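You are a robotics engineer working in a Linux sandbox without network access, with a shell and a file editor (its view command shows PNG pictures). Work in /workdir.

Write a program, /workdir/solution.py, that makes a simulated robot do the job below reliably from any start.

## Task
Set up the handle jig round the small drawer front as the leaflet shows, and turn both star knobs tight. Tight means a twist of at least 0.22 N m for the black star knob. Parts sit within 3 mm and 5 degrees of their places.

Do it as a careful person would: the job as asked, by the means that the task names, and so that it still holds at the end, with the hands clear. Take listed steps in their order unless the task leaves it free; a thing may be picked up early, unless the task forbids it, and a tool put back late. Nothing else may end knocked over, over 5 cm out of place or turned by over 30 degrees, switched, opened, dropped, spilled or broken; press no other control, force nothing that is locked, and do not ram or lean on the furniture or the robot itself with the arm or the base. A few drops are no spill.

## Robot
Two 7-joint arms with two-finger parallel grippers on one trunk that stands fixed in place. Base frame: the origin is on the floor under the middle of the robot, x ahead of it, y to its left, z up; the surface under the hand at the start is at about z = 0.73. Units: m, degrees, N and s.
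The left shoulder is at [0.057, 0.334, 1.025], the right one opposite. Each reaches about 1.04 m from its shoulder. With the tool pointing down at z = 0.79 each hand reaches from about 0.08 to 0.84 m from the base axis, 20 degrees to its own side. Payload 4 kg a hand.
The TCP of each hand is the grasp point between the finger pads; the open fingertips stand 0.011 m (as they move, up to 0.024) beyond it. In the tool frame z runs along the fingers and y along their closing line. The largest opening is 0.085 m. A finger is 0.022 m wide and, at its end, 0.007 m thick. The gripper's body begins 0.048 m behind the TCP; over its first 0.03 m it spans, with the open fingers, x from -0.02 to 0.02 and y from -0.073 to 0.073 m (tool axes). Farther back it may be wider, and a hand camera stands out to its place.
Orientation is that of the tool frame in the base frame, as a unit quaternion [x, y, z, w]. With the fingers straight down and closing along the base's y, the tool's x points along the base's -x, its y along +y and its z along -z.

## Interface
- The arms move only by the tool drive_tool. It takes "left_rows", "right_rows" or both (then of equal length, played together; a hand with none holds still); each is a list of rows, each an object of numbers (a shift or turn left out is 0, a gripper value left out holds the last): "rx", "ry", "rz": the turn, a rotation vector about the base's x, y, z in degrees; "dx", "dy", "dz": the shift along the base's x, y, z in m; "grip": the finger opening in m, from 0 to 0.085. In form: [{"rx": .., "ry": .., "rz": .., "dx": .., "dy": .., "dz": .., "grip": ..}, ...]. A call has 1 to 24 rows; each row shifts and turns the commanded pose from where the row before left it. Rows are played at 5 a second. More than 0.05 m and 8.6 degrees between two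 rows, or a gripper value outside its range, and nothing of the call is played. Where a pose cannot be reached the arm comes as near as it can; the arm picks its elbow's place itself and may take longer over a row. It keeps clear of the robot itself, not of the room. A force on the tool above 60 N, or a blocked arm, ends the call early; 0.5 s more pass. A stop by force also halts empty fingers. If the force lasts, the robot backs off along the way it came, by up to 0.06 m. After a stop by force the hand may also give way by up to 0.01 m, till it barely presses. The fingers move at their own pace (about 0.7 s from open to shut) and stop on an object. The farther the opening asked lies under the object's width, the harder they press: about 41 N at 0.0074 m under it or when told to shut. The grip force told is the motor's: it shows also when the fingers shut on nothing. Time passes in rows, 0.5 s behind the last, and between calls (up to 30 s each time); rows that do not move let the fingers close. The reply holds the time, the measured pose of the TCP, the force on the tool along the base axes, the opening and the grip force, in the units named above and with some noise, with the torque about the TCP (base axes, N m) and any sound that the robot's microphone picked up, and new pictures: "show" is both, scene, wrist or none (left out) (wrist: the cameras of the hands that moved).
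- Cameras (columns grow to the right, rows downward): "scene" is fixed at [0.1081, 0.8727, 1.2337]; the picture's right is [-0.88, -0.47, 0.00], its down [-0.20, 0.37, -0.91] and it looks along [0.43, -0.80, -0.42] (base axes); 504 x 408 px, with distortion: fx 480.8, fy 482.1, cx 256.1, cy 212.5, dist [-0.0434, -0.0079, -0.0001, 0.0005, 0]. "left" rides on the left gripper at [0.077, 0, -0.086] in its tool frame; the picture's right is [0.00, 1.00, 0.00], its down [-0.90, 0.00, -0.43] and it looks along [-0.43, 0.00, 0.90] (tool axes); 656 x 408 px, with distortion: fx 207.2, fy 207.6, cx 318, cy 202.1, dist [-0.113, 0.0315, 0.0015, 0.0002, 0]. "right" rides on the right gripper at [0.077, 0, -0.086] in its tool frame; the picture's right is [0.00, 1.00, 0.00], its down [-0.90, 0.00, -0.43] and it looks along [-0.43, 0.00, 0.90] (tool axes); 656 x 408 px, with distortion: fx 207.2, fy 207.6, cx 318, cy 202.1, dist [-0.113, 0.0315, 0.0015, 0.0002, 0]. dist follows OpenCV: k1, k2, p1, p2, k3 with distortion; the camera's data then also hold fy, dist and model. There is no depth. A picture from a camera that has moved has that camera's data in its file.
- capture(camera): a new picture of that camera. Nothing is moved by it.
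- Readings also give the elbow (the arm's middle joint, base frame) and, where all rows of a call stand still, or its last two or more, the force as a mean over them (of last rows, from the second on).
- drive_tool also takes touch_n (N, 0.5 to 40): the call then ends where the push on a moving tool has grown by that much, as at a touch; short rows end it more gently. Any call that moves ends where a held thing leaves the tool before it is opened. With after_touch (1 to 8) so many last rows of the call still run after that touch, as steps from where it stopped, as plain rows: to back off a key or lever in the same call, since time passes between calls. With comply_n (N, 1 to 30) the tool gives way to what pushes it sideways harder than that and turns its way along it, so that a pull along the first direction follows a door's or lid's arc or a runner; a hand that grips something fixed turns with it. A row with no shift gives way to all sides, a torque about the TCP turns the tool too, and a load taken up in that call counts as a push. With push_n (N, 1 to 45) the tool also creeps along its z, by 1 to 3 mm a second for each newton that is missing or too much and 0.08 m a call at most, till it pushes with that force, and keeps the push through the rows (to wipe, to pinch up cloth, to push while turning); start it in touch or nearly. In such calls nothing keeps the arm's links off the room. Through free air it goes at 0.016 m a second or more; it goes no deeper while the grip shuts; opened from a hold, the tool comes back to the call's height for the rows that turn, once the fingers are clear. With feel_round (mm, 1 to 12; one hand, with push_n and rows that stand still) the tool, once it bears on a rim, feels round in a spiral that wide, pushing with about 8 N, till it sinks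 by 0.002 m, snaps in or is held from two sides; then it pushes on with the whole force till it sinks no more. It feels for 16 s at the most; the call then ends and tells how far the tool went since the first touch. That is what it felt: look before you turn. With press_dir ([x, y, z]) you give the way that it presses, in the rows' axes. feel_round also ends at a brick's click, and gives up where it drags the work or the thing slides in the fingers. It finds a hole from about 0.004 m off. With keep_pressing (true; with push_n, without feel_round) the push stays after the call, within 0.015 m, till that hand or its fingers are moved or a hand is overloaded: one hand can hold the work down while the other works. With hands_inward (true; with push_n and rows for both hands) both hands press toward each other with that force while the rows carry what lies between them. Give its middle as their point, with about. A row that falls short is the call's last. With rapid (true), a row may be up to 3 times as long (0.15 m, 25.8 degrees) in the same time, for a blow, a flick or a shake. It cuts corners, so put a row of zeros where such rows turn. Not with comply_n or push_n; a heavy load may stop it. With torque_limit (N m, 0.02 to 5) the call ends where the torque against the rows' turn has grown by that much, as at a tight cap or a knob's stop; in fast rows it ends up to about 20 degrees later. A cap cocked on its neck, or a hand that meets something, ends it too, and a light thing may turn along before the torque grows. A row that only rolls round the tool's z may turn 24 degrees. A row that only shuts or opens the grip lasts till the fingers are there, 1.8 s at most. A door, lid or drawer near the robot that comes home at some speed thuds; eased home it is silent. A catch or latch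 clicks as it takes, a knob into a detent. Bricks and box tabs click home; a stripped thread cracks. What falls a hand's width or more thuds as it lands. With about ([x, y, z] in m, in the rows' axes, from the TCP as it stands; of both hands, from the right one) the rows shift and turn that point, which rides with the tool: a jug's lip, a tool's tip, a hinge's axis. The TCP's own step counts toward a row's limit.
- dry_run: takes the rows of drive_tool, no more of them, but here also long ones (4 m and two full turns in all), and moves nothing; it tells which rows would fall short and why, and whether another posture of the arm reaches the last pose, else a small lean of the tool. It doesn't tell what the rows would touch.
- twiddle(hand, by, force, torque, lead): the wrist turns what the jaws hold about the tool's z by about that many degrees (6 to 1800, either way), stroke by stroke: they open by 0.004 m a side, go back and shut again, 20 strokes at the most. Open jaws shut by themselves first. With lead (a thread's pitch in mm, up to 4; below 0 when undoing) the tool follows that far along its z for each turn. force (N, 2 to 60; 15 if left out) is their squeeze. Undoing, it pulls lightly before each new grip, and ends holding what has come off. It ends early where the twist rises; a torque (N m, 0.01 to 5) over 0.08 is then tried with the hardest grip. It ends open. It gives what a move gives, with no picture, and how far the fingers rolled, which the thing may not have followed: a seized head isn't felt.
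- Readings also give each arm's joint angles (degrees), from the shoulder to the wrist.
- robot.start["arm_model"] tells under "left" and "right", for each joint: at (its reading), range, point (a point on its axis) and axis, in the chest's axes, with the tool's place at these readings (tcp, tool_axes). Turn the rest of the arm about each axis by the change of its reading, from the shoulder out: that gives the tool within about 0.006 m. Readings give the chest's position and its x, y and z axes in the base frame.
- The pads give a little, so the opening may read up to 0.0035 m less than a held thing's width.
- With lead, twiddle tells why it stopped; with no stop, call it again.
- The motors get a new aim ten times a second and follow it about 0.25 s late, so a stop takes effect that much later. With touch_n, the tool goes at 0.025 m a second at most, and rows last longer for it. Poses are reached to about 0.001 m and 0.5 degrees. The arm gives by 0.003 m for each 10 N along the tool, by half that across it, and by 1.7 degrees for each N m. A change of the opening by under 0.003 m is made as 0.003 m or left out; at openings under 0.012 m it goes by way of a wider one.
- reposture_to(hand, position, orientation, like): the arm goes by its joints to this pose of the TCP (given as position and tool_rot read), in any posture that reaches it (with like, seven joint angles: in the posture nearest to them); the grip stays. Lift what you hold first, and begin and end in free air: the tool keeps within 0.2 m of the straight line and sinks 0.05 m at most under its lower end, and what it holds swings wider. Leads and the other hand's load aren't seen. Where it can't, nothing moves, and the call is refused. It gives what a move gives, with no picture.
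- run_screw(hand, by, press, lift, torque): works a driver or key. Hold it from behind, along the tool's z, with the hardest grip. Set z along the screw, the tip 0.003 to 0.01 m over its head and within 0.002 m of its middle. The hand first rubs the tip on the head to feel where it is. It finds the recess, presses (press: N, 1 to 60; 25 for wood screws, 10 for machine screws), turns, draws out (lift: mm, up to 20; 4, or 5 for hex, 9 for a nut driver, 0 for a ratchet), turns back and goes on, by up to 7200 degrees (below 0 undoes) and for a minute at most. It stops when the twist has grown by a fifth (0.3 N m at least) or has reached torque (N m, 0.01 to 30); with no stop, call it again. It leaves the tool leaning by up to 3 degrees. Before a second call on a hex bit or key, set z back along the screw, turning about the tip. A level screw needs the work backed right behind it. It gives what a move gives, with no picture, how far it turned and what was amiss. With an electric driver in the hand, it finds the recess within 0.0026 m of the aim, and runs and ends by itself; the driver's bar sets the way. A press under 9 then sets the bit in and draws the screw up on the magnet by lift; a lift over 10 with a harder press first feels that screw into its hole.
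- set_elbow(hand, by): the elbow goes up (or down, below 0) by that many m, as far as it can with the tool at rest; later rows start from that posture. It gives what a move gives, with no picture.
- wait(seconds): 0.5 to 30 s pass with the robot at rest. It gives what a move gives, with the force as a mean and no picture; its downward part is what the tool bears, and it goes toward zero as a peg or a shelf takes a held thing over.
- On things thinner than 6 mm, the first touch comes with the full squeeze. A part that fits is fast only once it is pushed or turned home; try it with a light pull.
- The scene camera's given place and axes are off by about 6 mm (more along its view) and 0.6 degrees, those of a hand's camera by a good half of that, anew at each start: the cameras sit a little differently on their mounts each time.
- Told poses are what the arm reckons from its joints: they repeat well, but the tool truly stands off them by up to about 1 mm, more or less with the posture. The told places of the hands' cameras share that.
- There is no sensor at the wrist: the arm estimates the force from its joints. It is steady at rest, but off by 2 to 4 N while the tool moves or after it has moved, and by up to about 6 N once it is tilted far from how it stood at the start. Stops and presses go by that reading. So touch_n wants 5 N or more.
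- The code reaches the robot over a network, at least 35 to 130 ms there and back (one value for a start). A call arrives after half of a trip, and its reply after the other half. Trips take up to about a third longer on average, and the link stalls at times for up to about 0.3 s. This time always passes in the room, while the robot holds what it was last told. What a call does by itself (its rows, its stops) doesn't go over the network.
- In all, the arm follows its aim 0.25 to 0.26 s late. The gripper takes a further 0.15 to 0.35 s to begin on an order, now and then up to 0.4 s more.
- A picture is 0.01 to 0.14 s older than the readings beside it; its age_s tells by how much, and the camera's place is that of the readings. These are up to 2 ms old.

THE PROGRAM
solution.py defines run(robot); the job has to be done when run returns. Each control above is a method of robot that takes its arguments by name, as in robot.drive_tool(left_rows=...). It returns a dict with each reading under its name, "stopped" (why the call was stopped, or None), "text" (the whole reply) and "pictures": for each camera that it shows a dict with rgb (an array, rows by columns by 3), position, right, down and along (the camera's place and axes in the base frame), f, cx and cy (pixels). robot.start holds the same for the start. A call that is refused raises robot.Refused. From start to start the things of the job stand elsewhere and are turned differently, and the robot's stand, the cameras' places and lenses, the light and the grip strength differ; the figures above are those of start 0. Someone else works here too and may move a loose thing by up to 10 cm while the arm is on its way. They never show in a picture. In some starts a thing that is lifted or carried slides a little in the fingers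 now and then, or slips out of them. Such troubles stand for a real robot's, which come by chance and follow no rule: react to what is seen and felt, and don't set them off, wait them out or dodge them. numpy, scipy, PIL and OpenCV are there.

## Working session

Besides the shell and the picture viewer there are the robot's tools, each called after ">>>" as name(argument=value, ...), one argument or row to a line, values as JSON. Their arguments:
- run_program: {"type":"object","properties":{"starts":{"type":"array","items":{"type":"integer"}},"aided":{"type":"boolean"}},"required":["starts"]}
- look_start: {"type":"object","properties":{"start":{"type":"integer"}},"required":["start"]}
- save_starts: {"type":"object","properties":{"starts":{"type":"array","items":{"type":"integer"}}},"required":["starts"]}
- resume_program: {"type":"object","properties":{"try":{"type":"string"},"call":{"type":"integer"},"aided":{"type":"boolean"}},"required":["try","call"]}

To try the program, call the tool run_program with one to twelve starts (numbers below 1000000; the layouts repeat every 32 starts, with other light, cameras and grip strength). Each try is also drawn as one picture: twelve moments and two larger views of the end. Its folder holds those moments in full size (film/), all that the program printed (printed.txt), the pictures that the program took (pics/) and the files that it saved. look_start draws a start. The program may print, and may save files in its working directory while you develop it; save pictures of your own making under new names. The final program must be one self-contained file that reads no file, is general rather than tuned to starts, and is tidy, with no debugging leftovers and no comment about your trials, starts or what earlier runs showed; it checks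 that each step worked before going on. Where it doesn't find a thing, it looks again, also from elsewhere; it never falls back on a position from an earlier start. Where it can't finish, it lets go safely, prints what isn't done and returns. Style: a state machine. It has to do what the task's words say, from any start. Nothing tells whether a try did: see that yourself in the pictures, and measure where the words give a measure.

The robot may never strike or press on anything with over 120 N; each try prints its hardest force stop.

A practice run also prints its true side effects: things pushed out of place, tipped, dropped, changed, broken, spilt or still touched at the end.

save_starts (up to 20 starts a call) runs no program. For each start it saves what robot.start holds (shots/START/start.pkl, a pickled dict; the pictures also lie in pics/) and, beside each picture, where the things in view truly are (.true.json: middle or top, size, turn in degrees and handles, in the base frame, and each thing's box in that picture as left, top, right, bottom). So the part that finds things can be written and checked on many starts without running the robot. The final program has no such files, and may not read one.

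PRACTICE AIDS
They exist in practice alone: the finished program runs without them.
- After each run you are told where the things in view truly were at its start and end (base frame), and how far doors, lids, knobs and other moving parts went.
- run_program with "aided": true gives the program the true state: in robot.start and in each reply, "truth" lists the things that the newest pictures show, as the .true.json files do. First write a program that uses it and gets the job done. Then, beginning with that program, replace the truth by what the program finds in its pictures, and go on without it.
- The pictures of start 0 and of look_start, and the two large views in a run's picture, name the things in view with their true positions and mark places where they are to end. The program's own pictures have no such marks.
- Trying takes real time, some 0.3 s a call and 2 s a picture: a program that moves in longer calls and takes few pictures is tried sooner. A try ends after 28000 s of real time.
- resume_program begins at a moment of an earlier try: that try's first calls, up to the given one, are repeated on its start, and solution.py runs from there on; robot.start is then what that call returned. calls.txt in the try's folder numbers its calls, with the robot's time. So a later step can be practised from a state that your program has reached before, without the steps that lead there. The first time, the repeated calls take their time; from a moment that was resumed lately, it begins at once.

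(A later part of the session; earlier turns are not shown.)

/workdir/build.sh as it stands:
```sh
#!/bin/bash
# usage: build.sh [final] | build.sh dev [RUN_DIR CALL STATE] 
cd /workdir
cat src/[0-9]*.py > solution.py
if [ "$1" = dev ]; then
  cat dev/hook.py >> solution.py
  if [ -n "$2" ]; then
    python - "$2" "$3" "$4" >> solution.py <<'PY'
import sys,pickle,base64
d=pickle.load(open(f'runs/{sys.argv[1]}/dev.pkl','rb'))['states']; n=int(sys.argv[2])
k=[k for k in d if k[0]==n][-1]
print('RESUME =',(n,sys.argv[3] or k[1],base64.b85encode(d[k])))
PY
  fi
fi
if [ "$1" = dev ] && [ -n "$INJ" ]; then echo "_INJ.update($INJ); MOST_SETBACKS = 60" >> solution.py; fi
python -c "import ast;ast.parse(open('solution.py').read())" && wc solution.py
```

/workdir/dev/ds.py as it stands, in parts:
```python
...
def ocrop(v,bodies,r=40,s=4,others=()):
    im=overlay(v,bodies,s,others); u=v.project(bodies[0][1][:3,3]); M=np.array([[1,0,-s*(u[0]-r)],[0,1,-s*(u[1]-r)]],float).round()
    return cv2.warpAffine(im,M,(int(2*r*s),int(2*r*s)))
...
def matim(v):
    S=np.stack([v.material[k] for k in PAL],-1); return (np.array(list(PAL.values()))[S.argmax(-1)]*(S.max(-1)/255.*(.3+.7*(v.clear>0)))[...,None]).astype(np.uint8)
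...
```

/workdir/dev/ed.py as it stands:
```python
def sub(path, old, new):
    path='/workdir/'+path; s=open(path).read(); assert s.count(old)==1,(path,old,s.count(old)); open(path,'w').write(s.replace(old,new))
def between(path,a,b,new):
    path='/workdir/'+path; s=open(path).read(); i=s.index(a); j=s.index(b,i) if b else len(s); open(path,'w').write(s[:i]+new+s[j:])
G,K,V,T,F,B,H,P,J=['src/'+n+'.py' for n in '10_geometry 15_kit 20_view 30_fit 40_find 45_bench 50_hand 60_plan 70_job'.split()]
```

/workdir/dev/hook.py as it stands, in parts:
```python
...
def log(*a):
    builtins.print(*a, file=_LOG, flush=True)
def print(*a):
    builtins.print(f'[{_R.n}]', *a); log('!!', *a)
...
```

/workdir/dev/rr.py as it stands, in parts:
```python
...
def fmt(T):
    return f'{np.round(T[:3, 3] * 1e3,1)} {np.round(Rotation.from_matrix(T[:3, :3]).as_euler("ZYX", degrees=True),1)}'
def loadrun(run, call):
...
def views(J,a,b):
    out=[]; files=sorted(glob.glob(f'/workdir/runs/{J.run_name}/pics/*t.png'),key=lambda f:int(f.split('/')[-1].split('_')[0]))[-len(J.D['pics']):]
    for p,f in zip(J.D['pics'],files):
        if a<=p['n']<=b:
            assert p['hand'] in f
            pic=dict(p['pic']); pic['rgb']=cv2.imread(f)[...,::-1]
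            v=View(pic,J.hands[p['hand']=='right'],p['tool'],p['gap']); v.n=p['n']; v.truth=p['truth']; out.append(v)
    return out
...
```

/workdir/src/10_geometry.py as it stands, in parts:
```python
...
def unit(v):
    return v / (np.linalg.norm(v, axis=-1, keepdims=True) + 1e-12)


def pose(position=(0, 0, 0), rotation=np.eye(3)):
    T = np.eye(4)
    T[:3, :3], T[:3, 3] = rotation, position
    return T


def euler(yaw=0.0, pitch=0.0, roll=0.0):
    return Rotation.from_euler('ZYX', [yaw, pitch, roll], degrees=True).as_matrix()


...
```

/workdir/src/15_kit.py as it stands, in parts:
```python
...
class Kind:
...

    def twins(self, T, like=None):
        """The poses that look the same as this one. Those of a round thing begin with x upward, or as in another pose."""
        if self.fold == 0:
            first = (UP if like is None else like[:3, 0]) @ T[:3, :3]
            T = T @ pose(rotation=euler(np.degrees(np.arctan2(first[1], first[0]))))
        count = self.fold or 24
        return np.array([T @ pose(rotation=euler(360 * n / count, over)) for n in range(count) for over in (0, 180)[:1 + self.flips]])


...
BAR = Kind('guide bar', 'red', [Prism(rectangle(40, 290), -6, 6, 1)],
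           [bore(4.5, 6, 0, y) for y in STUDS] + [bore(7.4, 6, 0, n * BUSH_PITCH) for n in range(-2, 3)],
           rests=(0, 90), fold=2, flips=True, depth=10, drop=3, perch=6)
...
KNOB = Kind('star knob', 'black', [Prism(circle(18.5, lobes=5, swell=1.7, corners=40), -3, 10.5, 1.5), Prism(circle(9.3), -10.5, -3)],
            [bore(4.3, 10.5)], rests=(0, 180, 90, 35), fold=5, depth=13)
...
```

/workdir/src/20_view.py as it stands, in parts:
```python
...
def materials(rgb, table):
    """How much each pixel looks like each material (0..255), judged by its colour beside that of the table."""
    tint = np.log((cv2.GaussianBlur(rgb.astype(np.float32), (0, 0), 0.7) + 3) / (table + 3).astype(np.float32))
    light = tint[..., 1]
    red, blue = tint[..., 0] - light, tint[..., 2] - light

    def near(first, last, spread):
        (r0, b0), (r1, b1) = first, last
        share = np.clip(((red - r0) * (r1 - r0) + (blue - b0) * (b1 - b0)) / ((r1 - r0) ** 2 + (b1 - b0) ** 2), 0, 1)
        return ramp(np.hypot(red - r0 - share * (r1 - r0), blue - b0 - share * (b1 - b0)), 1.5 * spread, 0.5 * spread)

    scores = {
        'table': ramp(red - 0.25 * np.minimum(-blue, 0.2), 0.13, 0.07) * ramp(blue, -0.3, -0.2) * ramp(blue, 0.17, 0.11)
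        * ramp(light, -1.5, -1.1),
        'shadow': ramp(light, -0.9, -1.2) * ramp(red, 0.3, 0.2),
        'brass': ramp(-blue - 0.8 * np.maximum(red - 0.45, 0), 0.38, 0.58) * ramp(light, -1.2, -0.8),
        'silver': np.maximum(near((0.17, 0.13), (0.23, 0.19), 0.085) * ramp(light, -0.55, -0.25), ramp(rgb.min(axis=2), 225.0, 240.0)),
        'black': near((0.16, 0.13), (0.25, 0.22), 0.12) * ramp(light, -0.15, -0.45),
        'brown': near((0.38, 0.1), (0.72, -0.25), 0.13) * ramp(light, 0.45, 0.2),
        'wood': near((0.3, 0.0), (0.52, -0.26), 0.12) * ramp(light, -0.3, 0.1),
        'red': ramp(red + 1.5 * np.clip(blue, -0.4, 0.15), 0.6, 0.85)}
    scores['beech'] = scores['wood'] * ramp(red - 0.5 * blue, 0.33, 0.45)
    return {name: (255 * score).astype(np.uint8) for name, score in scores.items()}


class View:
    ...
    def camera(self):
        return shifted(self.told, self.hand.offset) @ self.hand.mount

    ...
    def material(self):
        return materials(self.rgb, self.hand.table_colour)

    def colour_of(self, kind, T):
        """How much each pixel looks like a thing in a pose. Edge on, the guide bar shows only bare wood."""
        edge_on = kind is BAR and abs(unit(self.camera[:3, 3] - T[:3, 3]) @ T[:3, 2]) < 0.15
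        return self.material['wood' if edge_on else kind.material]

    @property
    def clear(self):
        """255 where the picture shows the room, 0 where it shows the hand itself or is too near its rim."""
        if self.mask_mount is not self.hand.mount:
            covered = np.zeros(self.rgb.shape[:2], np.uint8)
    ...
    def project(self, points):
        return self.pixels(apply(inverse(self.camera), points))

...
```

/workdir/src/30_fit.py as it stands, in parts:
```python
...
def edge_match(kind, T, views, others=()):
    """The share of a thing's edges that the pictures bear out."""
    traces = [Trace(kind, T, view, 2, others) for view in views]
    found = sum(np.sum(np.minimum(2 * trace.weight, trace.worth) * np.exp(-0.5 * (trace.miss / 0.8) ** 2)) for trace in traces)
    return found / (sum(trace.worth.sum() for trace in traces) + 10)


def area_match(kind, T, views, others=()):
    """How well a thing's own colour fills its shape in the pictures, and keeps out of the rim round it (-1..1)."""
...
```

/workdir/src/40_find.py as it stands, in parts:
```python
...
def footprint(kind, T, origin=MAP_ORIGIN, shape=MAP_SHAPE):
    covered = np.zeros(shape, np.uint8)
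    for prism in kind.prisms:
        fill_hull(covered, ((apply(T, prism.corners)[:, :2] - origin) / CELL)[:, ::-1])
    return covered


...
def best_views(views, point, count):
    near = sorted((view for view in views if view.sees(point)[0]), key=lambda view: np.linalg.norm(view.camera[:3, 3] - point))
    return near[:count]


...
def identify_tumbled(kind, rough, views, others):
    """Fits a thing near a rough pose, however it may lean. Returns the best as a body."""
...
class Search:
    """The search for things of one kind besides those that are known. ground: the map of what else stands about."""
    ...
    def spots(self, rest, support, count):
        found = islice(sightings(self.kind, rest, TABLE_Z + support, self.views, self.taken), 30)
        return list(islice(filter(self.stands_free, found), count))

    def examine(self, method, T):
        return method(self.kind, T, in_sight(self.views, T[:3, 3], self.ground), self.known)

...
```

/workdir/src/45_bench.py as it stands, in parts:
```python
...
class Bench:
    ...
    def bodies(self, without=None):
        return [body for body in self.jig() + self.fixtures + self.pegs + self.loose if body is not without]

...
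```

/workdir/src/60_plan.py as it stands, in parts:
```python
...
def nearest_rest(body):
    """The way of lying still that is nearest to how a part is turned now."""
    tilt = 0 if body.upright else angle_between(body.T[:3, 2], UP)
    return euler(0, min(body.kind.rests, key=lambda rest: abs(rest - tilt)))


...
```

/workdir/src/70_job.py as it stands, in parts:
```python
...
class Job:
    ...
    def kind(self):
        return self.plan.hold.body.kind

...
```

```bash
cd /workdir && sed -n '/INJECTED star/,$p' runs/045_start81/log.txt | grep -v "^  [0-9]* t[0-9]* [lr] [0-9]* {'show\|plan_route" | awk '!/^  [0-9]+ t/ || ($1>=985 && $1<=1010)' | cut -c1-260; cat dev/why.py; cat dev/t9.py; sed -n 1,225p src/40_find.py
```

```text
!! INJECTED star knob [632.9 -11.  830. ]
== recover @883 1234s
!! The star knob was not held as it should be.
== survey @886 1236s
  985 t1767 r 9  [603.8 -17.2 885. ] [  0.   -0.  -39.9] F[-0.3  0.7 -1.1] g85.3 E[ 366 -201 1284]  
  987 t1771 r 11  [ 380.2 -358.8 1019.1] [ -0.1  -0.2 -89.8] F[-0.1 -0.1 -1.6] g85.3 E[  87 -339 1445]  
   > measure star knob 0.10 off [-1.1 -0.1  1. ] [ 0.  -0.1  3.5]
     base 0.82 [589.4  59.  741.8] [-0.1  0.1 -0. ]
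     rack 0.79 [629.8 324.6 741.6] [89.9  0.   0. ]
     fence stand 0.73 [ 601.8 -211.   739.6] [-0.2  2.1  0.3]
     star knob 0.52 [624.3 -73.3 773.6] [-88.8  64.9 -90. ]
== choose @987 1363s
   plan right star knob cost 1.45 pick [628.2 -66.4 788. ] [-25.1  -0.5   1.2] open 38/48 goal [406.  -48.  749.5] [ 0. 90.  0.] slot False drop 0.0
== approach @987 1364s
  988 t1802 r 2  [ 380.1 -358.4 1018.8] [ -0.2   0.1 -89.9] F[-0.5  0.  -1.8] g48.4 E[  89 -339 1445]  
  989 t1806 r 14  [ 585.5 -100.4  879.7] [-20.5  -0.4 -14.8] F[-2.1  1.6 -1.8] g48.4 E[ 362 -187 1279]  
  990 t1807 r 4  [628.7 -46.4 828. ] [-25.   -0.6   1.2] F[-2.2  0.8 -2. ] g48.4 E[ 396 -120 1169]  
   > refresh True 0.53 [623.6 -72.8 773.6] [-91.5  64.9 -90. ]
   plan right star knob cost 1.37 pick [627.8 -66.2 788. ] [-25.1   0.7  -1.5] open 38/48 goal [406.  -48.  749.5] [ 0. 90.  0.] slot False drop 0.0
== grasp @991 1375s
  992 t1810 r 1  [629.4 -45.1 827.7] [-25.1   0.9  -1.4] F[-1.3  1.6 -1.1] g48.4 E[ 399 -117 1155]  
  993 t1812 r 12 {'touch_n': 7.0} [629.4 -65.  787.1] [-25.1   0.8  -1.4] F[-1.3  1.2 -2. ] g48.4 E[ 406 -131 1157]  
  994 t1814 r 2  [629.4 -64.8 787.3] [-25.1   0.8  -1.4] F[-1.7  1.3 -2.1] g39.2 E[ 406 -131 1157]  
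  995 t1816 r 7 {'touch_n': 20} [629.8 -64.7 817.3] [-25.1   0.8  -1.4] F[-2.3 -0.4 -2.3] g39.2 E[ 402 -132 1171]  
   > fit_held star knob 0.46 moved [ 0.9  0.6 -0.9] [ 0.  -1.5 -3. ] at [624.8 -72.5 802.3] [-91.7  65.  -86.9]
== carry @996 1379s
  997 t1821 r 13  [411.1 -47.  774.5] [-0.1 -0.   3.3] F[-1.7  0.6 -2. ] g39.2 E[ 330 -225 1330]  
== set_down @997 1381s
   > fit_held star knob 0.55 moved [ 0.3  0.  -0.1] [ 0.1 -0.  -0.3] at [406.6 -48.3 758.9] [169.1  89.9 169.4]
  999 t1824 r 10 {'touch_n': 7.0} [411.2 -46.9 765.7] [-0.1  0.1  3.3] F[-0.4 -0.1 -1.2] g39.2 E[ 333 -221 1325] stopped in row 10 (right hand): the force on the tool changed by as much as was asked; the commanded pose now lies on the row's line, as far along 
  1000 t1826 r 2  [411.1 -46.9 765.7] [-0.1  0.1  3.3] F[-0.4 -0.2 -1.7] g44.8 E[ 333 -221 1325]  
  1001 t1827 r 4  [411.  -47.5 810.6] [-0.1 -0.   3.3] F[-1.1  1.1 -0.9] g44.8 E[ 315 -241 1347]  
  1003 t1829 r 2  [407.7   3.  834.3] [-0.3  0.1  3.3] F[-1.6  0.4 -2.1] g44.8 E[ 309 -217 1344]  
!! The star knob has been moved to where there is more room.
== choose @1004 1385s
   plan right star knob cost 1.39 pick [434.1 -47.3 767.1] [  -3.5   14.7 -172.7] open 19/35 goal [500.   97.8 855.5] [90. 60.  0.] slot False drop 0.0
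   plan left star knob cost 1.39 pick [500.  115.1 865.5] [-60.   0.  18.] open 38/52 goal [590.1 184.3 805.9] [-72.    0.   -0.1] slot True drop 0.0
== approach @1004 1389s
  1005 t1834 r 2  [407.6   2.5 835.7] [-0.1  0.1  3.3] F[-2.   0.2 -1.6] g34.9 E[ 309 -218 1345]  
  1006 t1838 r 15  [423.1 -22.7 823. ] [ -2.1   7.9 -90.9] F[-2.1  1.1 -0.8] g34.9 E[ 294 -175 1337]  
  1007 t1841 r 13  [435.3 -45.1 812.6] [  -3.5   14.7 -172.5] F[-1.1  1.   0.5] g34.9 E[ 292 -124 1309]  
   > refresh False 0.30 [412.4 -50.7 749.4] [-89.7  88.4  90. ]
!! Things round the star knob are not where they were.
   plan right star knob cost 1.39 pick [434.1 -47.3 767.1] [  -3.5   14.7 -172.7] open 19/35 goal [500.   97.8 855.5] [90. 60.  0.] slot False drop 0.0
   plan left star knob cost 1.39 pick [500.  115.1 865.5] [-60.   0.  18.] open 38/52 goal [590.1 184.3 805.9] [-72.    0.   -0.1] slot True drop 0.0
== survey @1008 1393s
  1009 t1844 r 11  [ 392.  -291.6  975.6] [  -0.8    2.8 -107.3] F[-0.7 -1.2 -1.5] g34.9 E[ 135 -318 1439]  
  1010 t1846 r 3  [ 380.8 -359.1 1019.8] [  0.1   0.2 -90. ] F[ 0.  -0.3 -2.1] g34.9 E[  89 -333 1443]  
   > measure star knob 0.10 off [-0.9  0.4  0.5] [ 0.1 -0.3  4.4]
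     base 0.82 [589.4  58.9 741.9] [-0.1  0.1 -0. ]
     rack 0.79 [629.8 324.6 741.6] [89.9  0.   0. ]
     fence stand 0.73 [ 601.8 -211.   739.6] [-0.2  2.1  0.3]
== choose @1111 1514s
!! No star knob is to be seen.
   plan right star knob cost 1.39 pick [434.1 -47.3 767.1] [  -3.5   14.7 -172.7] open 19/35 goal [500.   97.8 855.5] [90. 60.  0.] slot False drop 0.0
   plan left star knob cost 1.39 pick [500.  115.1 865.5] [-60.   0.  18.] open 38/52 goal [590.1 184.3 805.9] [-72.    0.   -0.1] slot True drop 0.0
== survey @1111 1514s
exec(open('/workdir/dev/rr.py').read())
exec(open('/workdir/dev/plansim.py').read().split('\n',1)[1].split("if __name__")[0])
def state(run,call):
    J=loadrun(run,call)
    for h in J.hands: settool(h,h.home)
    return J
def whyroute(hand,end,relief,points):
    start=hand.aim
    for detour in range(4):
      for height in (0,0.85,0.92,0.99):
        first, last = (shifted(T, max(height - T[2, 3], 0) * UP) for T in (start, end))
        way = np.array([first] + hand.lines([first, *detours(hand, first, last)[detour], last], 0.012))
        I=relief.intrusion(way,points); e=hand.ease(way); k=I[:,2].argmax()
        w=carried(way[k:k+1],points)[0]; x,y=(np.clip((w[:,n]-MAP_ORIGIN[n])/MM+1,0,relief.maps[0].shape[n]-1).astype(int) for n in (0,1)); j=(relief.maps[2][x,y]-w[:,2]).argmax()
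        print(detour,height,'ease',e.min().round(2),way[e.argmin(),:3,3].round(2),'intr',I[:,2].max().round(3),'at',way[k,:3,3].round(2),'pt',points[j].round(3),w[j].round(3))
def showhand(J,T,gap,name='o'):
    im=heightim(J.bench.relief().maps[0]); w=apply(T,hand_points(gap))
    for p in w: cv2.circle(im,tuple(((p[:2]-MAP_ORIGIN)/MM)[::-1].astype(int).tolist()),1,(255,0,255),-1)
    cv2.imwrite(f'/workdir/v/{name}.png',im[::-1,::-1,::-1])
exec(open('/workdir/dev/rr.py').read())
def resurvey(run,a,show=True):
    J=loadrun(run,a); fx=J.bench.fixtures if J.bench else []; end=[k[0] for k in J.D['states'] if k[0]>a and k[1]=='choose'][0]; J=loadrun(run,end); V=views(J,a,end)
    J.bench.fixtures=fx; t=time.time(); J.bench.survey(V); dt=time.time()-t
    truth={}
    for v in V:
        for x in v.truth or []: truth[x['name'],tuple(x['centre'])]=x
    rep=[]
    for b in J.bench.loose:
        c=[x for x in truth.values() if KINDS.get(x['name']) is b.kind] or [dict(centre=np.zeros(3),tilt=0)]; x=min(c,key=lambda x:np.linalg.norm(x['centre']-b.position))
        e=(b.position-x['centre'])*1e3; tilt=angle_between(b.T[:3,2],UP)
        if np.linalg.norm(e)>4.5 or abs(e[2])>1.2 or b.score<0.55 or abs(tilt-x['tilt'])>3: rep.append(f'{b.kind.name} {b.score:.2f} err {e.round(1)} tilt {tilt:.0f}/{x["tilt"]}')
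    print(run,a,f'{dt:.0f}s','missing',[k.name for k in KINDS.values() if J.bench.missing(k)],[f.kind.name[-5:] for f in J.bench.fixtures],rep)
    if a==2 and FENCE in [b.kind for b in J.bench.loose]:
        b=J.bench; f=[x for x in b.loose if x.kind is FENCE][0]
        if f.position[2]>0.748: resurvey2(J,V)
    return J,V
def resurvey2(J,V):
    J.bench.survey(V); print('   again:',[(round(x.score,2),fmt(x.T)) for x in J.bench.loose if x.kind is FENCE])
if __name__=='__main__' and len(sys.argv)>1:
    for run,a in eval(sys.argv[1]): resurvey(run,a)


# ---------------------------------------------------------------------------------------------- finding things

TABLE_Z, TALL = 0.730, 1.5
CELL = 0.002
MAP_ORIGIN, MAP_SHAPE = np.array([0.16, -0.68]), (440, 680)
ROBOT_SIDE = 56
SURE, LIKELY = 0.6, 0.42


def lay_out(views, pictures, z):
    """Lays one grey picture of each view on the map at a height: their mean (0..1), with near, steep views counting most."""
    total, weights = np.zeros((2, *MAP_SHAPE), np.float32)
    for view, picture in zip(views, pictures):
        eye = view.camera[:3, 3]
        low, high = (np.clip((eye[:2] + way * (eye[2] - z) - MAP_ORIGIN) // (4 * CELL), 0, np.array(MAP_SHAPE) // 4).astype(int)
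                     for way in (-1.5, 1.5))
        x, y = np.meshgrid(*[MAP_ORIGIN[n] + CELL * (4 * np.arange(low[n], high[n]) + 1.5) for n in (0, 1)], indexing='ij')
        points = np.dstack([x, y, np.full_like(x, z)])
        distance = np.linalg.norm(points - eye, axis=-1)
        pixels, weight = (cv2.resize(coarse.astype(np.float32), None, fx=4, fy=4) for coarse in
                          (view.project(points), ramp((eye[2] - z) / distance, 0.55, 1) / distance ** 2))
        window = slice(4 * low[0], 4 * high[0]), slice(4 * low[1], 4 * high[1])
        weights[window] += weight * sample(view.clear, pixels)
        total[window] += weight * sample(np.minimum(picture, view.clear), pixels)
    return total / (weights + 300)


def footprint(kind, T, origin=MAP_ORIGIN, shape=MAP_SHAPE):
    covered = np.zeros(shape, np.uint8)
    for prism in kind.prisms:
        fill_hull(covered, ((apply(T, prism.corners)[:, :2] - origin) / CELL)[:, ::-1])
    return covered


def grown(mask, cells):
    return cv2.dilate(mask, cv2.getStructuringElement(cv2.MORPH_ELLIPSE, (2 * cells + 1,) * 2))


def resting(kind, place, heading, rest, support):
    T = pose(rotation=euler(heading, rest))
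    return shifted(T, np.r_[place[:2], support - kind.bottom(T)])


def levelled(kind, T):
    """A pose turned into one in which the thing lies still by itself, if it is near enough to one."""
    for rest in (*kind.rests, *(180 - rest for rest in kind.rests if kind.flips)):
        upward = euler(0, rest)[2] * (np.sign(T[2, 0]) * -1 if rest % 180 and kind.fold in (2, 4) else 1)
        if rest % 180 and kind.fold in (0, 5):
            upward = np.r_[unit(T[2, :2]) * np.sin(np.radians(rest)), np.cos(np.radians(rest))]
        if angle_between(T[:3, :3] @ upward, UP) < (2 if kind.long else 5):
            return pose(T[:3, 3], spin(np.cross(T[:3, :3] @ upward, UP)) @ T[:3, :3])
    return T


def settled(kind, T):
    """A pose made level, and put down on the table or its perch, where it is near enough to that to be so."""
    T = levelled(kind, T)
    height = kind.bottom(T) - TABLE_Z
    support = min((0, kind.perch * (T[2, 2] > 0.999)), key=lambda support: abs(height - support))
    return shifted(T, (support - height) * UP) if height < 0 or abs(height - support) < 0.0028 else T


def sightings(kind, rest, support, views, taken):
    """Where the map of a thing's colour best shows its shape, if it rests in that way at that height: rough bodies."""
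    level = support + 1.6 * resting(kind, (0, 0), 0, rest, 0)[2, 3]
    plan = lay_out(views, [view.material[kind.material] for view in views], level) * (taken == 0)
    half = int(kind.radius / CELL) + 5
    span = 180 if rest else 360 / max(kind.fold, 2) if kind.fold else 1
    best, best_heading = np.zeros((2, *MAP_SHAPE), np.float32)
    for heading in np.linspace(0, span, int(np.ceil(span / np.clip(np.degrees(0.006 / kind.radius), 3, 20))), endpoint=False):
        inner = footprint(kind, pose(rotation=euler(heading, rest)), -half * CELL, (2 * half + 1,) * 2).astype(np.float32)
        ring = grown(inner, 4) - grown(inner, 1)
        answer = cv2.filter2D(plan, -1, inner / inner.sum() - 0.8 * ring / ring.sum(), borderType=cv2.BORDER_CONSTANT)
        best_heading[answer > best] = heading
        best = np.maximum(best, answer)
    while best.max() > 0.12:
        cell = np.unravel_index(best.argmax(), MAP_SHAPE)
        T = resting(kind, MAP_ORIGIN + CELL * np.array(cell), best_heading[cell], rest, support)
        yield Body(kind, T, best[cell])
        best[grown(footprint(kind, T), 3) > 0] = 0


def best_views(views, point, count):
    near = sorted((view for view in views if view.sees(point)[0]), key=lambda view: np.linalg.norm(view.camera[:3, 3] - point))
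    return near[:count]


def likeness(kind, T, views, others):
    return 0.7 * edge_match(kind, T, views, others) + 0.3 * area_match(kind, T, views, others)


def merit(kind, T, views, others):
    """How well a pose suits the pictures, less a share if it sinks into the table or other things, or floats above them."""
    height, points = kind.bottom(T) - TABLE_Z, apply(T, kind.points)
    near = [body for body in others if np.linalg.norm(body.position - T[:3, 3]) < body.kind.radius + kind.radius + 0.01]
    gaps = [body.distance(points).min() for body in near]
    sunk = -min([height] + [gap for gap, body in zip(gaps, near) if kind.long or body.kind is not RACK])
    floats = min([height, abs(height - kind.perch)] + gaps)
    return likeness(kind, T, views, others) - 0.3 * ramp(sunk, 0.002, 0.008) - 0.3 * ramp(floats, 0.003, 0.009)


def identify(kind, rough, views, others):
    """Fits a thing near a rough pose, trying it either way up or either way round. Returns the best as a body."""
    views, best = best_views(views, rough[:3, 3], 6), Body(kind, rough)
    guesses = [rough]
    if rough[2, 2] < 0.9:
        turns = [0] if kind.long and kind.flips else [0, 180] if kind.long else range(0, 360, 30)
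        shifts = product([0], (0, -0.012, 0.012), (0, -0.008, 0.008)) if kind.long else [(0, 0, 0)]
        guesses = [pose(apply(rough, shift), euler(turn) @ rough[:3, :3]) for shift in shifts for turn in turns]
    elif 180 in kind.rests:
        guesses.append(rough @ pose(rotation=euler(0, 180)))
    for guess in guesses if views else ():
        T = fit(kind, guess, views, [8, 8, 1.5, 1, 1, 15], others)
        score = merit(kind, T, views, others) if kind.depth else likeness(kind, T, views, others)
        if score > best.score:
            best = Body(kind, settled(kind, T), score)
    return best


def tumbles(kind, rough):
    """Poses at the place of a rough one that are tilted in every way."""
    most = 180 if 180 in kind.rests else 90
    if kind.long:
        turns = [euler(roll=end) @ euler(0, side) for end in range(-18, 19, 9) for side in np.arange(-most, most, 22.5)]
    else:
        turns = [euler(bearing, tilt) @ euler(turn) for tilt in range(0, most + 1, 30)
                 for bearing in np.linspace(0, 360, max(1, round(12 * np.sin(np.radians(tilt)))), endpoint=False)
                 for turn in np.arange(0, 360 / kind.fold if kind.fold else 1, 36)]
    return [rough @ pose(rotation=turn) for turn in turns]


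def identify_tumbled(kind, rough, views, others):
    """Fits a thing near a rough pose, however it may lean. Returns the best as a body."""
    views, poses = best_views(views, rough[:3, 3], 6), tumbles(kind, rough)
    if len(views) < 2:
        return Body(kind, rough)
    for seen_in, reaches, keep in ((views[:3], (10 if kind.long else 7, 5, 3), 6), (views, (5, 4, 3, 2, 2), 1)):
        poses = [fit(kind, T, seen_in, [6, 6, 6, 12, 12, 12], others, reaches) for T in poses]
        poses = sorted(poses, key=lambda T: -merit(kind, T, seen_in, others))[:keep]
    leans = levelled(kind, poses[0]) is poses[0]
    return Body(kind, settled(kind, poses[0]), merit(kind, poses[0], views, others) - 0.06 * leans)


def overlap(body, other):
    """Whether the core of one body lies inside another."""
    core = np.outer([-0.3, 0, 0.3], [0, body.kind.size[1], 0]) + 0.1 * body.kind.size[2] * UP
    core = apply(inverse(other.T) @ body.T, core)
    return any(prism.distance(core).min() < 0 for prism in other.kind.prisms)


def best_of(candidates, count, known, least_score):
    """Up to so many of the candidates that show best and do not lie in each other or in known bodies."""
    found = []
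    for body in sorted(candidates, key=lambda body: -body.score):
        if body.score > least_score and len(found) < count and not any(overlap(body, other) for other in known + found):
            found.append(body)
    return found


def in_sight(views, point, ground):
    """The views in which nothing tall stands before a point."""
    def blocked(eye):
        line = np.linspace(point, eye, 40)[4:]
        cells = np.clip((line[line[:, 2] < TABLE_Z + 0.15, :2] - MAP_ORIGIN) / CELL, 0, np.array(MAP_SHAPE) - 1).astype(int)
        return np.sum(ground[cells[:, 0], cells[:, 1]] == TALL) > 1
    return [view for view in views if not blocked(view.camera[:3, 3])]


class Search:
    """The search for things of one kind besides those that are known. ground: the map of what else stands about."""

    def __init__(self, kind, views, known, ground):
        self.kind, self.views, self.known, self.ground = kind, views, known, ground
        self.taken = np.zeros(MAP_SHAPE, np.uint8)
        self.taken[:ROBOT_SIDE - 5] = 1
        for body in known:
            if body.kind.material == kind.material or (body.kind is RACK and kind.material == 'beech'):
                self.taken |= grown(footprint(body.kind, body.T), 1)

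    def stands_free(self, body):
        inner = footprint(body.kind, body.T)
        around = self.ground[grown(inner, 7) > grown(inner, 3)]
        return np.mean(around < TABLE_Z + MM) > 0.45 and np.mean(self.ground[inner > 0] == TALL) < 0.4

    def spots(self, rest, support, count):
        found = islice(sightings(self.kind, rest, TABLE_Z + support, self.views, self.taken), 30)
        return list(islice(filter(self.stands_free, found), count))

    def examine(self, method, T):
        return method(self.kind, T, in_sight(self.views, T[:3, 3], self.ground), self.known)

    def resting(self, count):
        """Candidates that lie level, on the table or on other things; the search ends once enough are sure."""
        kind, candidates = self.kind, []
        levels = [{kind.perch, 0}] + [{height * MM} for height in (24, 12, 42, 55) if kind.depth]
        for supports, rest in product(levels, [rest for rest in kind.rests if rest != 180]):
            if len(best_of(candidates, count, self.known, SURE)) < count:
                candidates += [self.examine(identify, rough.T) for support in supports for rough in self.spots(rest, support, count + 3)]
        return candidates

    def tumbled(self, count):
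        """Candidates that may lean on other things in any way."""
        places = []
        for rough in sorted((rough for support in np.arange(0, 0.066, 0.008) for rough in self.spots(0, support, count + 2)),
                            key=lambda rough: -rough.score):
            if all(np.linalg.norm((rough.T - T)[:2, 3]) > 0.015 or abs((rough.T - T)[2, 3]) > 0.012 for T in places):
                places.append(rough.T)
        found = [self.examine(identify_tumbled, T) for T in places[:count + 3]]
        return [body for body in found if body.score > LIKELY and self.stands_free(body)]


def find_base(views):
    """The base, as well as it can be told before the cameras are calibrated; None if it is not seen."""
    spots = islice(sightings(BASE, 0, TABLE_Z, views, np.zeros(MAP_SHAPE)), 1)
    guesses = [rough.T @ pose(rotation=euler(turn)) for rough in spots for turn in (0, 180)]
    near = best_views(views, guesses[0][:3, 3], 8) if guesses else []
    scores = [np.mean([likeness(BASE, fit(BASE, T, [view], [8, 8, 3, 1, 1, 3], reaches=(10, 6, 4, 2)), [view], ()) for view in near])
              for T in guesses if near]
    return Body(BASE, guesses[int(np.argmax(scores))], max(scores)) if scores and max(scores) > 0.5 else None


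def fit_held(kind, T, view, slack):
    """The pose of a part between the fingers, and how well it shows. slack: mm across the pads and along the fingers."""
```

```bash
cd /workdir && cat dev/rr.py; grep -n "def overlay" -A22 dev/*.py | head -60
```

```text
exec(open('/workdir/dev/ds.py').read())
import zlib
_KINDS = {k.name: k for k in list(globals().values()) if isinstance(k, Kind)}
def fmt(T):
    return f'{np.round(T[:3, 3] * 1e3,1)} {np.round(Rotation.from_matrix(T[:3, :3]).as_euler("ZYX", degrees=True),1)}'
def loadrun(run, call):
    D=pickle.load(open(f'/workdir/runs/{run}/dev.pkl','rb')); k=[k for k in D['states'] if k[0]<=call][-1]
    d=pickle.loads(zlib.decompress(D['states'][k])); J=Job(Stub); J.D=D; J.run_name=run
    for h, x in zip(J.hands, d['hands']): h.mount, h.calibrated, h.table_colour = x
    for h, x in zip(J.hands, d.get('offsets', [])): h.offset = x
    if 'base' in d:
        b = J.bench = Bench(Body(BASE, d['base'])); b.ground = d['ground']
        for s, x in zip(b.slots, d['seen']): s.seen = x
        b.pegs = [Body(PEG, T) for T in d.get('pegs', [])]
        b.fixtures = [Body(_KINDS[n], T) for n, T in d['fixtures']]; b.loose = [Body(_KINDS[n], T, sc) for n, T, sc in d['loose']]
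    return J
def views(J,a,b):
    out=[]; files=sorted(glob.glob(f'/workdir/runs/{J.run_name}/pics/*t.png'),key=lambda f:int(f.split('/')[-1].split('_')[0]))[-len(J.D['pics']):]
    for p,f in zip(J.D['pics'],files):
        if a<=p['n']<=b:
            assert p['hand'] in f
            pic=dict(p['pic']); pic['rgb']=cv2.imread(f)[...,::-1]
            v=View(pic,J.hands[p['hand']=='right'],p['tool'],p['gap']); v.n=p['n']; v.truth=p['truth']; out.append(v)
    return out
def heightim(R):
    g=np.clip((R-TABLE_Z)/0.12,0,1); im=cv2.applyColorMap((g*255).astype(np.uint8),cv2.COLORMAP_TURBO)[...,::-1].copy(); im[R>1.4]=255
    return im
dev/ds.py:23:def overlay(v,bodies,s=1,others=(),found=True):
dev/ds.py-24-    im=cv2.resize(v.rgb,None,fx=s,fy=s,interpolation=cv2.INTER_CUBIC)
dev/ds.py-25-    for k,T in bodies:
dev/ds.py-26-        t=Trace(k,T,v,2,others)
dev/ds.py-27-        for u,o,w,m in zip(v.project(t.points),t.outline,t.weight,t.miss):
dev/ds.py-28-            cv2.circle(im,tuple(np.round((u+.5)*s-.5).astype(int)),1,((0,255,0) if o else (0,255,255)) if w>.25 and abs(m)<1 else (255,0,255),-1)
dev/ds.py-29-    return im
dev/ds.py-30-def ocrop(v,bodies,r=40,s=4,others=()):
dev/ds.py-31-    im=overlay(v,bodies,s,others); u=v.project(bodies[0][1][:3,3]); M=np.array([[1,0,-s*(u[0]-r)],[0,1,-s*(u[1]-r)]],float).round()
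dev/ds.py-32-    return cv2.warpAffine(im,M,(int(2*r*s),int(2*r*s)))
dev/ds.py-33-PAL=dict(table=(0,90,0),brass=(255,255,0),silver=(255,255,255),black=(0,0,255),brown=(140,60,0),wood=(0,200,200),red=(255,0,0))
dev/ds.py-34-def matim(v):
dev/ds.py-35-    S=np.stack([v.material[k] for k in PAL],-1); return (np.array(list(PAL.values()))[S.argmax(-1)]*(S.max(-1)/255.*(.3+.7*(v.clear>0)))[...,None]).astype(np.uint8)
dev/ds.py-36-KINDS={'brass dog':DOG,'silver drill bush':SILVER_BUSH,'black drill bush':BLACK_BUSH,'small drawer front':FRONT,'dowelled fence':FENCE,'red guide bar':BAR,'spacer block':SPACER,'thick washer':WASHER,'black star knob':KNOB}
dev/ds.py-37-def loadc(s):
dev/ds.py-38-    V,H,T,B=load(s); M=pickle.load(open('/workdir/dev/mounts.pkl','rb'))
dev/ds.py-39-    for h in H.values(): h.mount,h.base=M[s,h.name]; h.calibrated=True
dev/ds.py-40-    return V,H,T,B
dev/ds.py-41-ALL={k.name:k for k in (BASE,RACK,STAND,BAR,FRONT,FENCE,KNOB,SPACER,DOG,WASHER,SILVER_BUSH,BLACK_BUSH)}
dev/ds.py-42-def loadbench(s):
dev/ds.py-43-    g,bs=pickle.load(open(f'/workdir/dev/bench{s}.pkl','rb')); bs=[Body(ALL[n],settled(ALL[n],T)) for n,T in bs]
dev/ds.py-44-    b=Bench(bs[0]); b.ground=g; b.fixtures=[x for x in bs[1:] if x.kind in(RACK,STAND)]; b.loose=[x for x in bs[1:] if x.kind not in(RACK,STAND)]; return b
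```

```bash
cd /workdir && cat > dev/t20.py <<'EOF'
exec(open('/workdir/dev/rr.py').read())
J=loadrun('045_start81',1111); V=views(J,1008,1111)
print([x for v in V for x in (v.truth or []) if 'star' in x['name']][:2])
p=np.array([0.414,-0.05,0.749]); near=best_views(V,p,6)
b=J.bench
s=Search(KNOB,V,b.bodies(),b.ground)
for rest in (0,90,35):
    for r in s.spots(rest,0,4):
        x=s.examine(identify,r.T); print(rest,round(r.score,2),fmt(r.T),'->',round(x.score,2),fmt(x.T))
x=identify_tumbled(KNOB,pose(p),V,b.bodies()); print(x.score,fmt(x.T), edge_match(KNOB,x.T,near), area_match(KNOB,x.T,near))
im=np.vstack([np.hstack([ocrop(v,[(KNOB,x.T)],35,4) for v in near]),np.hstack([cv2.warpAffine(cv2.resize(matim(v),None,fx=4,fy=4),np.array([[1,0,-4*(v.project(p)[0]-35)],[0,1,-4*(v.project(p)[1]-35)]]),(280,280)) for v in near])])
cv2.imwrite('/workdir/v/o.png',im[...,::-1])
EOF
python dev/t20.py
```

```text
[{'name': 'black star knob', 'centre': [0.59, -0.065, 0.806], 'size': [0.04, 0.038, 0.021], 'yaw': 6.0, 'tilt': 0, 'foot_top_z': [0.796, 0.817]}, {'name': 'black star knob', 'centre': [0.414, -0.05, 0.749], 'size': [0.04, 0.038, 0.021], 'yaw': 95.0, 'tilt': 90, 'foot_top_z': [0.73, 0.768]}]
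0 0.34 [406.  -54.  740.5] [43.2  0.   0. ] -> 0.27 [405.4 -52.8 740.5] [44.2  0.  -0. ]
0 0.34 [816.  618.  740.5] [57.6  0.   0. ] -> 0.29 [815.5 620.6 740.5] [-111.3    0.  -180. ]
0 0.33 [ 524.  -522.   740.5] [14.4  0.   0. ] -> 0.29 [ 524.  -525.8  740.5] [19.3 -0.   0. ]
0 0.27 [ 594.  -104.   740.5] [43.2  0.   0. ] -> 0.0 [ 594.  -104.   740.5] [43.2  0.   0. ]
90 0.44 [814.  608.  749.5] [135.  90.   0.] -> 0.32 [813.6 611.5 749.5] [-142.5   89.9   89.9]
90 0.44 [410.  -50.  749.5] [ 0. 90.  0.] -> 0.39 [413.2 -50.2 749.3] [-85.5  88.   90. ]
90 0.31 [ 530.  -514.   749.5] [120.  90.   0.] -> 0.32 [ 527.8 -522.7  749.4] [-7.  89.6 90. ]
90 0.31 [594.  -98.  749.5] [105.  90.   0.] -> 0.0 [594.  -98.  749.5] [105.  90.   0.]
35 0.34 [410.  -54.  743.9] [105.  35.   0.] -> 0.35 [407.9 -55.3 743.9] [138.   35.    0.3]
35 0.34 [818.  610.  743.9] [90. 35. -0.] -> 0.29 [815.7 614.8 743.9] [29.  35.  -0.2]
35 0.32 [ 526.  -520.   743.9] [ 0. 35.  0.] -> 0.33 [ 523.9 -526.1  743.9] [-51.5  35.   -0.2]
35 0.27 [ 594.  -104.   743.9] [105.  35.   0.] -> 0.07 [ 595.4 -101.9  743.9] [-72.4  35.   -0.1]
0.47662119670710607 [413.  -51.1 748. ] [-85.4  75.2  90. ] 0.4752252265226195 0.35164628022416233<sys>:0: UserWarning: Gimbal lock detected. Setting third angle to zero since it is not possible to uniquely determine all angles.
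```

View /workdir/v/o.png

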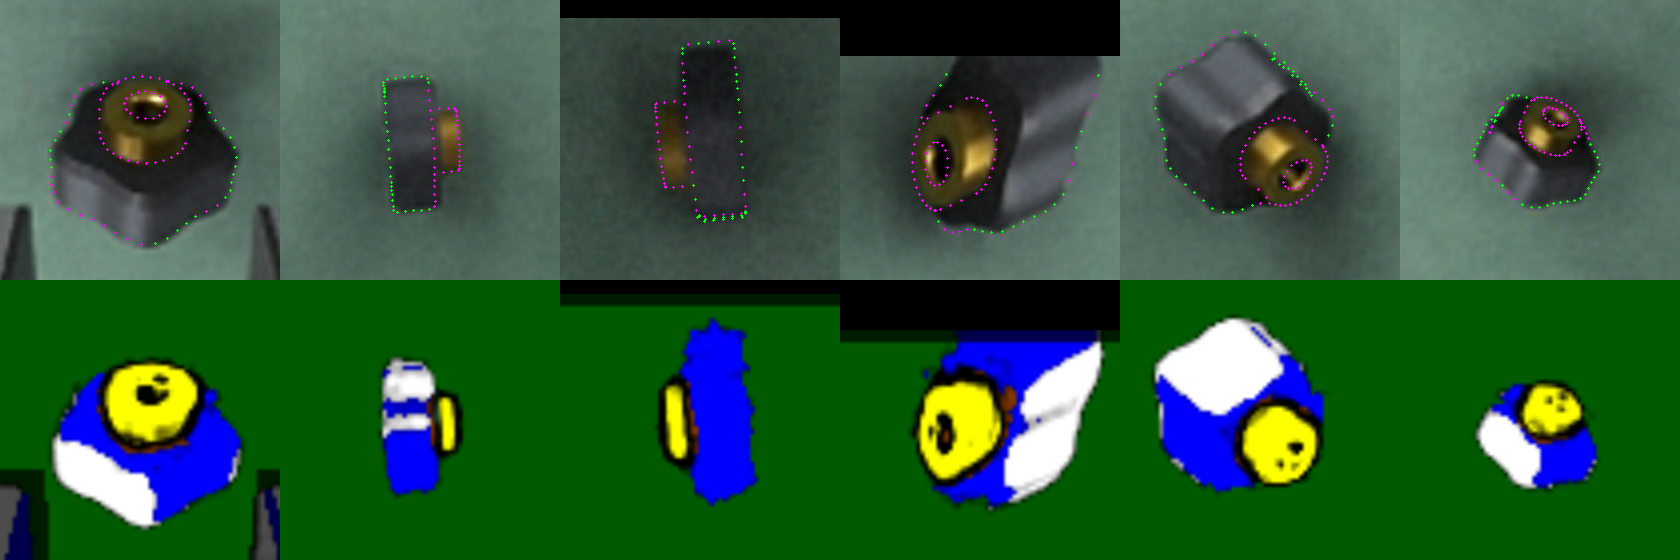

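```bash
cd /workdir && python - <<'EOF'
exec(open('dev/ed.py').read())
sub(V,'''        """How much each pixel looks like a thing in a pose. Edge on, the guide bar shows only bare wood."""
        edge_on = kind is BAR and abs(unit(self.camera[:3, 3] - T[:3, 3]) @ T[:3, 2]) < 0.15
        return self.material['wood' if edge_on else kind.material]
''','''        """How much each pixel looks like a thing in a pose.

        Edge on, the guide bar shows only bare wood. Tipped over, a knob shows its brass boss and its glossy rim.
        """
        if kind is BAR and abs(unit(self.camera[:3, 3] - T[:3, 3]) @ T[:3, 2]) < 0.15:
            return self.material['wood']
        return self.material['tipped knob' if kind is KNOB and T[2, 2] < 0.9 else kind.material]
''')
sub(V,'''    return {name: (255''','''    scores['tipped knob'] = np.minimum(scores['black'] + scores['brass'] + scores['silver'], 1)
    return {name: (255''')
sub(K,'''    def twins(self''','''    def attitude(self, rest, heading=0.0):
        """How it is turned when it lies at one of its rests; a tipped knob stands on two of its lobes."""
        return euler(heading, rest) @ euler(18 if self.fold == 5 else 0)

    def twins(self''')
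sub(F,"    T = pose(rotation=euler(heading, rest))\n","    T = pose(rotation=kind.attitude(rest, heading))\n")
sub(F,"footprint(kind, pose(rotation=euler(heading, rest)),","footprint(kind, pose(rotation=kind.attitude(rest, heading)),")
sub(P,"    return euler(0, min(body.kind.rests,","    return body.kind.attitude(min(body.kind.rests,")
EOF
./build.sh dev; python dev/t20.py 2>/dev/null; grep -l "star knob was not held" runs/*/log.txt | tr '\n' ' '
```

```text
  1987  12808 104361 solution.py
[{'name': 'black star knob', 'centre': [0.59, -0.065, 0.806], 'size': [0.04, 0.038, 0.021], 'yaw': 6.0, 'tilt': 0, 'foot_top_z': [0.796, 0.817]}, {'name': 'black star knob', 'centre': [0.414, -0.05, 0.749], 'size': [0.04, 0.038, 0.021], 'yaw': 95.0, 'tilt': 90, 'foot_top_z': [0.73, 0.768]}]
0 0.34 [406.  -54.  740.5] [32.4  0.   0. ] -> 0.38 [408.  -53.2 744.3] [-146.4   -0.   180. ]
0 0.34 [818.  618.  740.5] [75.6  0.   0. ] -> 0.26 [816.  621.4 740.5] [-103.6    0.   180. ]
0 0.32 [ 524.  -522.   740.5] [18.  0.  0.] -> 0.29 [ 523.5 -526.3  740.5] [17.3 -0.  -0. ]
0 0.27 [ 594.  -104.   740.5] [46.8  0.   0. ] -> 0.0 [ 594.  -104.   740.5] [46.8  0.   0. ]
90 0.46 [408.  -52.  747.6] [90. 72. 90.] -> 0.68 [412.7 -51.4 747.7] [-85.9  72.9  90. ]
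90 0.44 [812.  608.  747.6] [-135.   72.   90.] -> 0.31 [812.8 611.3 747.6] [-140.4   72.    90. ]
90 0.31 [ 528.  -516.   747.6] [-165.   72.   90.] -> 0.34 [ 527.4 -523.3  747.6] [12.9 72.  90. ]
90 0.3 [ 592.  -100.   747.6] [-165.   72.   90.] -> 0.05 [591.6 -97.6 747.6] [-7.  71.9 90. ]
35 0.34 [410.  -52.  743.9] [171.6  33.1  12.2] -> 0.51 [409.2 -51.8 743.9] [-165.5   32.6   13.4]
35 0.34 [820.  612.  743.9] [156.6  33.1  12.2] -> 0.31 [817.9 617.5 743.9] [24.6 33.  12.3]
35 0.32 [ 530.  -522.   743.9] [141.6  33.1  12.2] -> 0.34 [ 527.8 -530.9  743.9] [114.1  33.2  11.9]
35 0.27 [ 594.  -104.   743.9] [111.6  33.1  12.2] -> 0.06 [ 593.5 -100.7  743.9] [-58.   33.   12.4]
0.687902677036292 [412.7 -51.2 748. ] [-86.1  75.2  90. ] 0.6261324541776986 0.7257637408534439
runs/014_start1/log.txt runs/014_start4/log.txt runs/018_start10/log.txt runs/018_start13/log.txt runs/018_start19/log.txt runs/023_start45/log.txt runs/023_start51/log.txt runs/045_start76/log.txt runs/045_start77/log.txt runs/045_start79/log.txt runs/045_start80/log.txt runs/045_start81/log.txt runs/045_start84/log.txt runs/045_start87/log.txt 
```

```bash
cd /workdir && python - <<'EOF' > /tmp/list.txt
import re,glob
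out=[]
for f in sorted(glob.glob('runs/0[1-4]*/log.txt')):
    s=open(f).read()
    if not __import__('os').path.exists(f.replace('log.txt','dev.pkl')): continue
    for m in re.finditer(r'star knob was not held.*\n== survey @(\d+)',s):
        if '== choose' in s[m.end():]: out.append((f.split('/')[1],int(m[1])))
print(out)
EOF
cat /tmp/list.txt; timeout 560 python dev/t9.py "$(cat /tmp/list.txt)" 2>&1 | grep -v Gimbal
```

```text
[('014_start1', 415), ('014_start4', 651), ('018_start10', 901), ('018_start10', 1006), ('018_start13', 895), ('018_start19', 1468), ('023_start45', 1307), ('023_start51', 854), ('045_start76', 1111), ('045_start77', 705), ('045_start77', 836), ('045_start79', 982), ('045_start80', 632), ('045_start81', 886), ('045_start84', 1153), ('045_start87', 505)]
014_start1 415 4s missing [] ['rack', 'stand'] []
014_start4 651 7s missing [] ['rack', 'stand'] []
018_start10 901 4s missing [] ['rack', 'stand'] []
018_start10 1006 6s missing [] ['rack', 'stand'] []
018_start13 895 7s missing [] ['rack', 'stand'] []
018_start19 1468 7s missing [] ['rack', 'stand'] []
023_start45 1307 7s missing [] ['rack', 'stand'] []
023_start51 854 4s missing [] ['rack', 'stand'] []
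045_start76 1111 4s missing [] ['rack', 'stand'] []
045_start77 705 4s missing [] ['rack', 'stand'] []
045_start77 836 4s missing [] ['rack', 'stand'] []
045_start79 982 14s missing [] ['rack', 'stand'] []
045_start80 632 8s missing [] ['rack', 'stand'] []
045_start81 886 36s missing [] ['rack', 'stand'] ['star knob 0.55 err [ 0.4 -1.5 -1.5] tilt 90/90']
045_start84 1153 3s missing [] ['rack', 'stand'] []
045_start87 505 5s missing [] ['rack', 'stand'] []
```

```bash
cd /workdir && for s in 76 77 79 81 84 86; do echo "--- $s"; grep -n '^!!' runs/045_start$s/log.txt | cut -c1-100; done
```

```text
--- 76
221:!! INJECTED brass dog [511.8 269.  840. ]
228:!! The brass dog was not held as it should be.
413:!! The brass dog has been moved to where there is more room.
537:!! The drawer front was not held as it should be.
710:!! INJECTED spacer block [ 514.1 -208.4  824.7]
717:!! The spacer block was not held as it should be.
1007:!! The silver bush was not held as it should be.
1181:!! INJECTED black bush [588.9 -46.1 833.3]
1188:!! The black bush was not held as it should be.
1418:!! INJECTED washer [638.1  31.5 829.6]
1425:!! The washer was not held as it should be.
1591:!! INJECTED star knob [ 699.  -276.2  777.9]
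1598:!! The star knob was not held as it should be.
1830:!! The jig is set up and both knobs are tight.
--- 77
221:!! The brass dog was not held as it should be.
654:!! INJECTED silver bush [598.9 142.7 833.4]
661:!! The silver bush was not held as it should be.
868:!! INJECTED washer [589.9 184.2 829. ]
875:!! The washer was not held as it should be.
1081:!! The star knob was not held as it should be.
1242:!! INJECTED star knob [ 784.8 -233.1  786.4]
1249:!! The star knob was not held as it should be.
1439:!! The jig is set up and both knobs are tight.
--- 79
257:!! INJECTED brass dog [514.8 114.6 804.9]
264:!! The brass dog was not held as it should be.
568:!! INJECTED spacer block [ 717.5 -287.7  788.8]
575:!! The spacer block was not held as it should be.
793:!! The silver bush was not held as it should be.
1002:!! INJECTED silver bush [533.6 -33.9 830.5]
1009:!! The silver bush was not held as it should be.
1216:!! INJECTED washer [706.6 175.1 830.3]
1223:!! The washer was not held as it should be.
1366:!! The washer has been moved to where there is more room.
1428:!! INJECTED star knob [ 589.7 -164.2  839.5]
1435:!! The star knob was not held as it should be.
1670:!! The jig is set up and both knobs are tight.
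--- 81
406:!! INJECTED spacer block [ 662.9 -116.7  800.8]
413:!! The spacer block was not held as it should be.
700:!! INJECTED silver bush [518.7 234.1 814.9]
707:!! The silver bush was not held as it should be.
841:!! The silver bush was not held as it should be.
984:!! The silver bush has been moved to where there is more room.
1034:!! The silver bush was not held as it should be.
1317:!! INJECTED star knob [632.9 -11.  830. ]
1324:!! The star knob was not held as it should be.
1464:!! The star knob has been moved to where there is more room.
1475:!! Things round the star knob are not where they were.
1588:!! No star knob is to be seen.
--- 84
386:!! INJECTED spacer block [ 647.2 -163.5  826.3]
393:!! The spacer block was not held as it should be.
582:!! The spacer block has been moved to where there is more room.
742:!! INJECTED silver bush [576.2 220.4 850.3]
749:!! The silver bush was not held as it should be.
925:!! The silver bush was not held as it should be.
1124:!! INJECTED washer [652.2 133.6 824.3]
1131:!! The washer was not held as it should be.
1303:!! The washer was not held as it should be.
1429:!! The fingers did not close on the washer.
1639:!! INJECTED star knob [ 660.  -226.4  824.7]
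1646:!! The star knob was not held as it should be.
1836:!! The jig is set up and both knobs are tight.
--- 86
173:!! Things round the brass dog are not where they were.
351:!! INJECTED brass dog [395.2 274.4 796.3]
358:!! The brass dog was not held as it should be.
549:!! The brass dog did not go in.
1063:!! The jig is set up and both knobs are tight.
```

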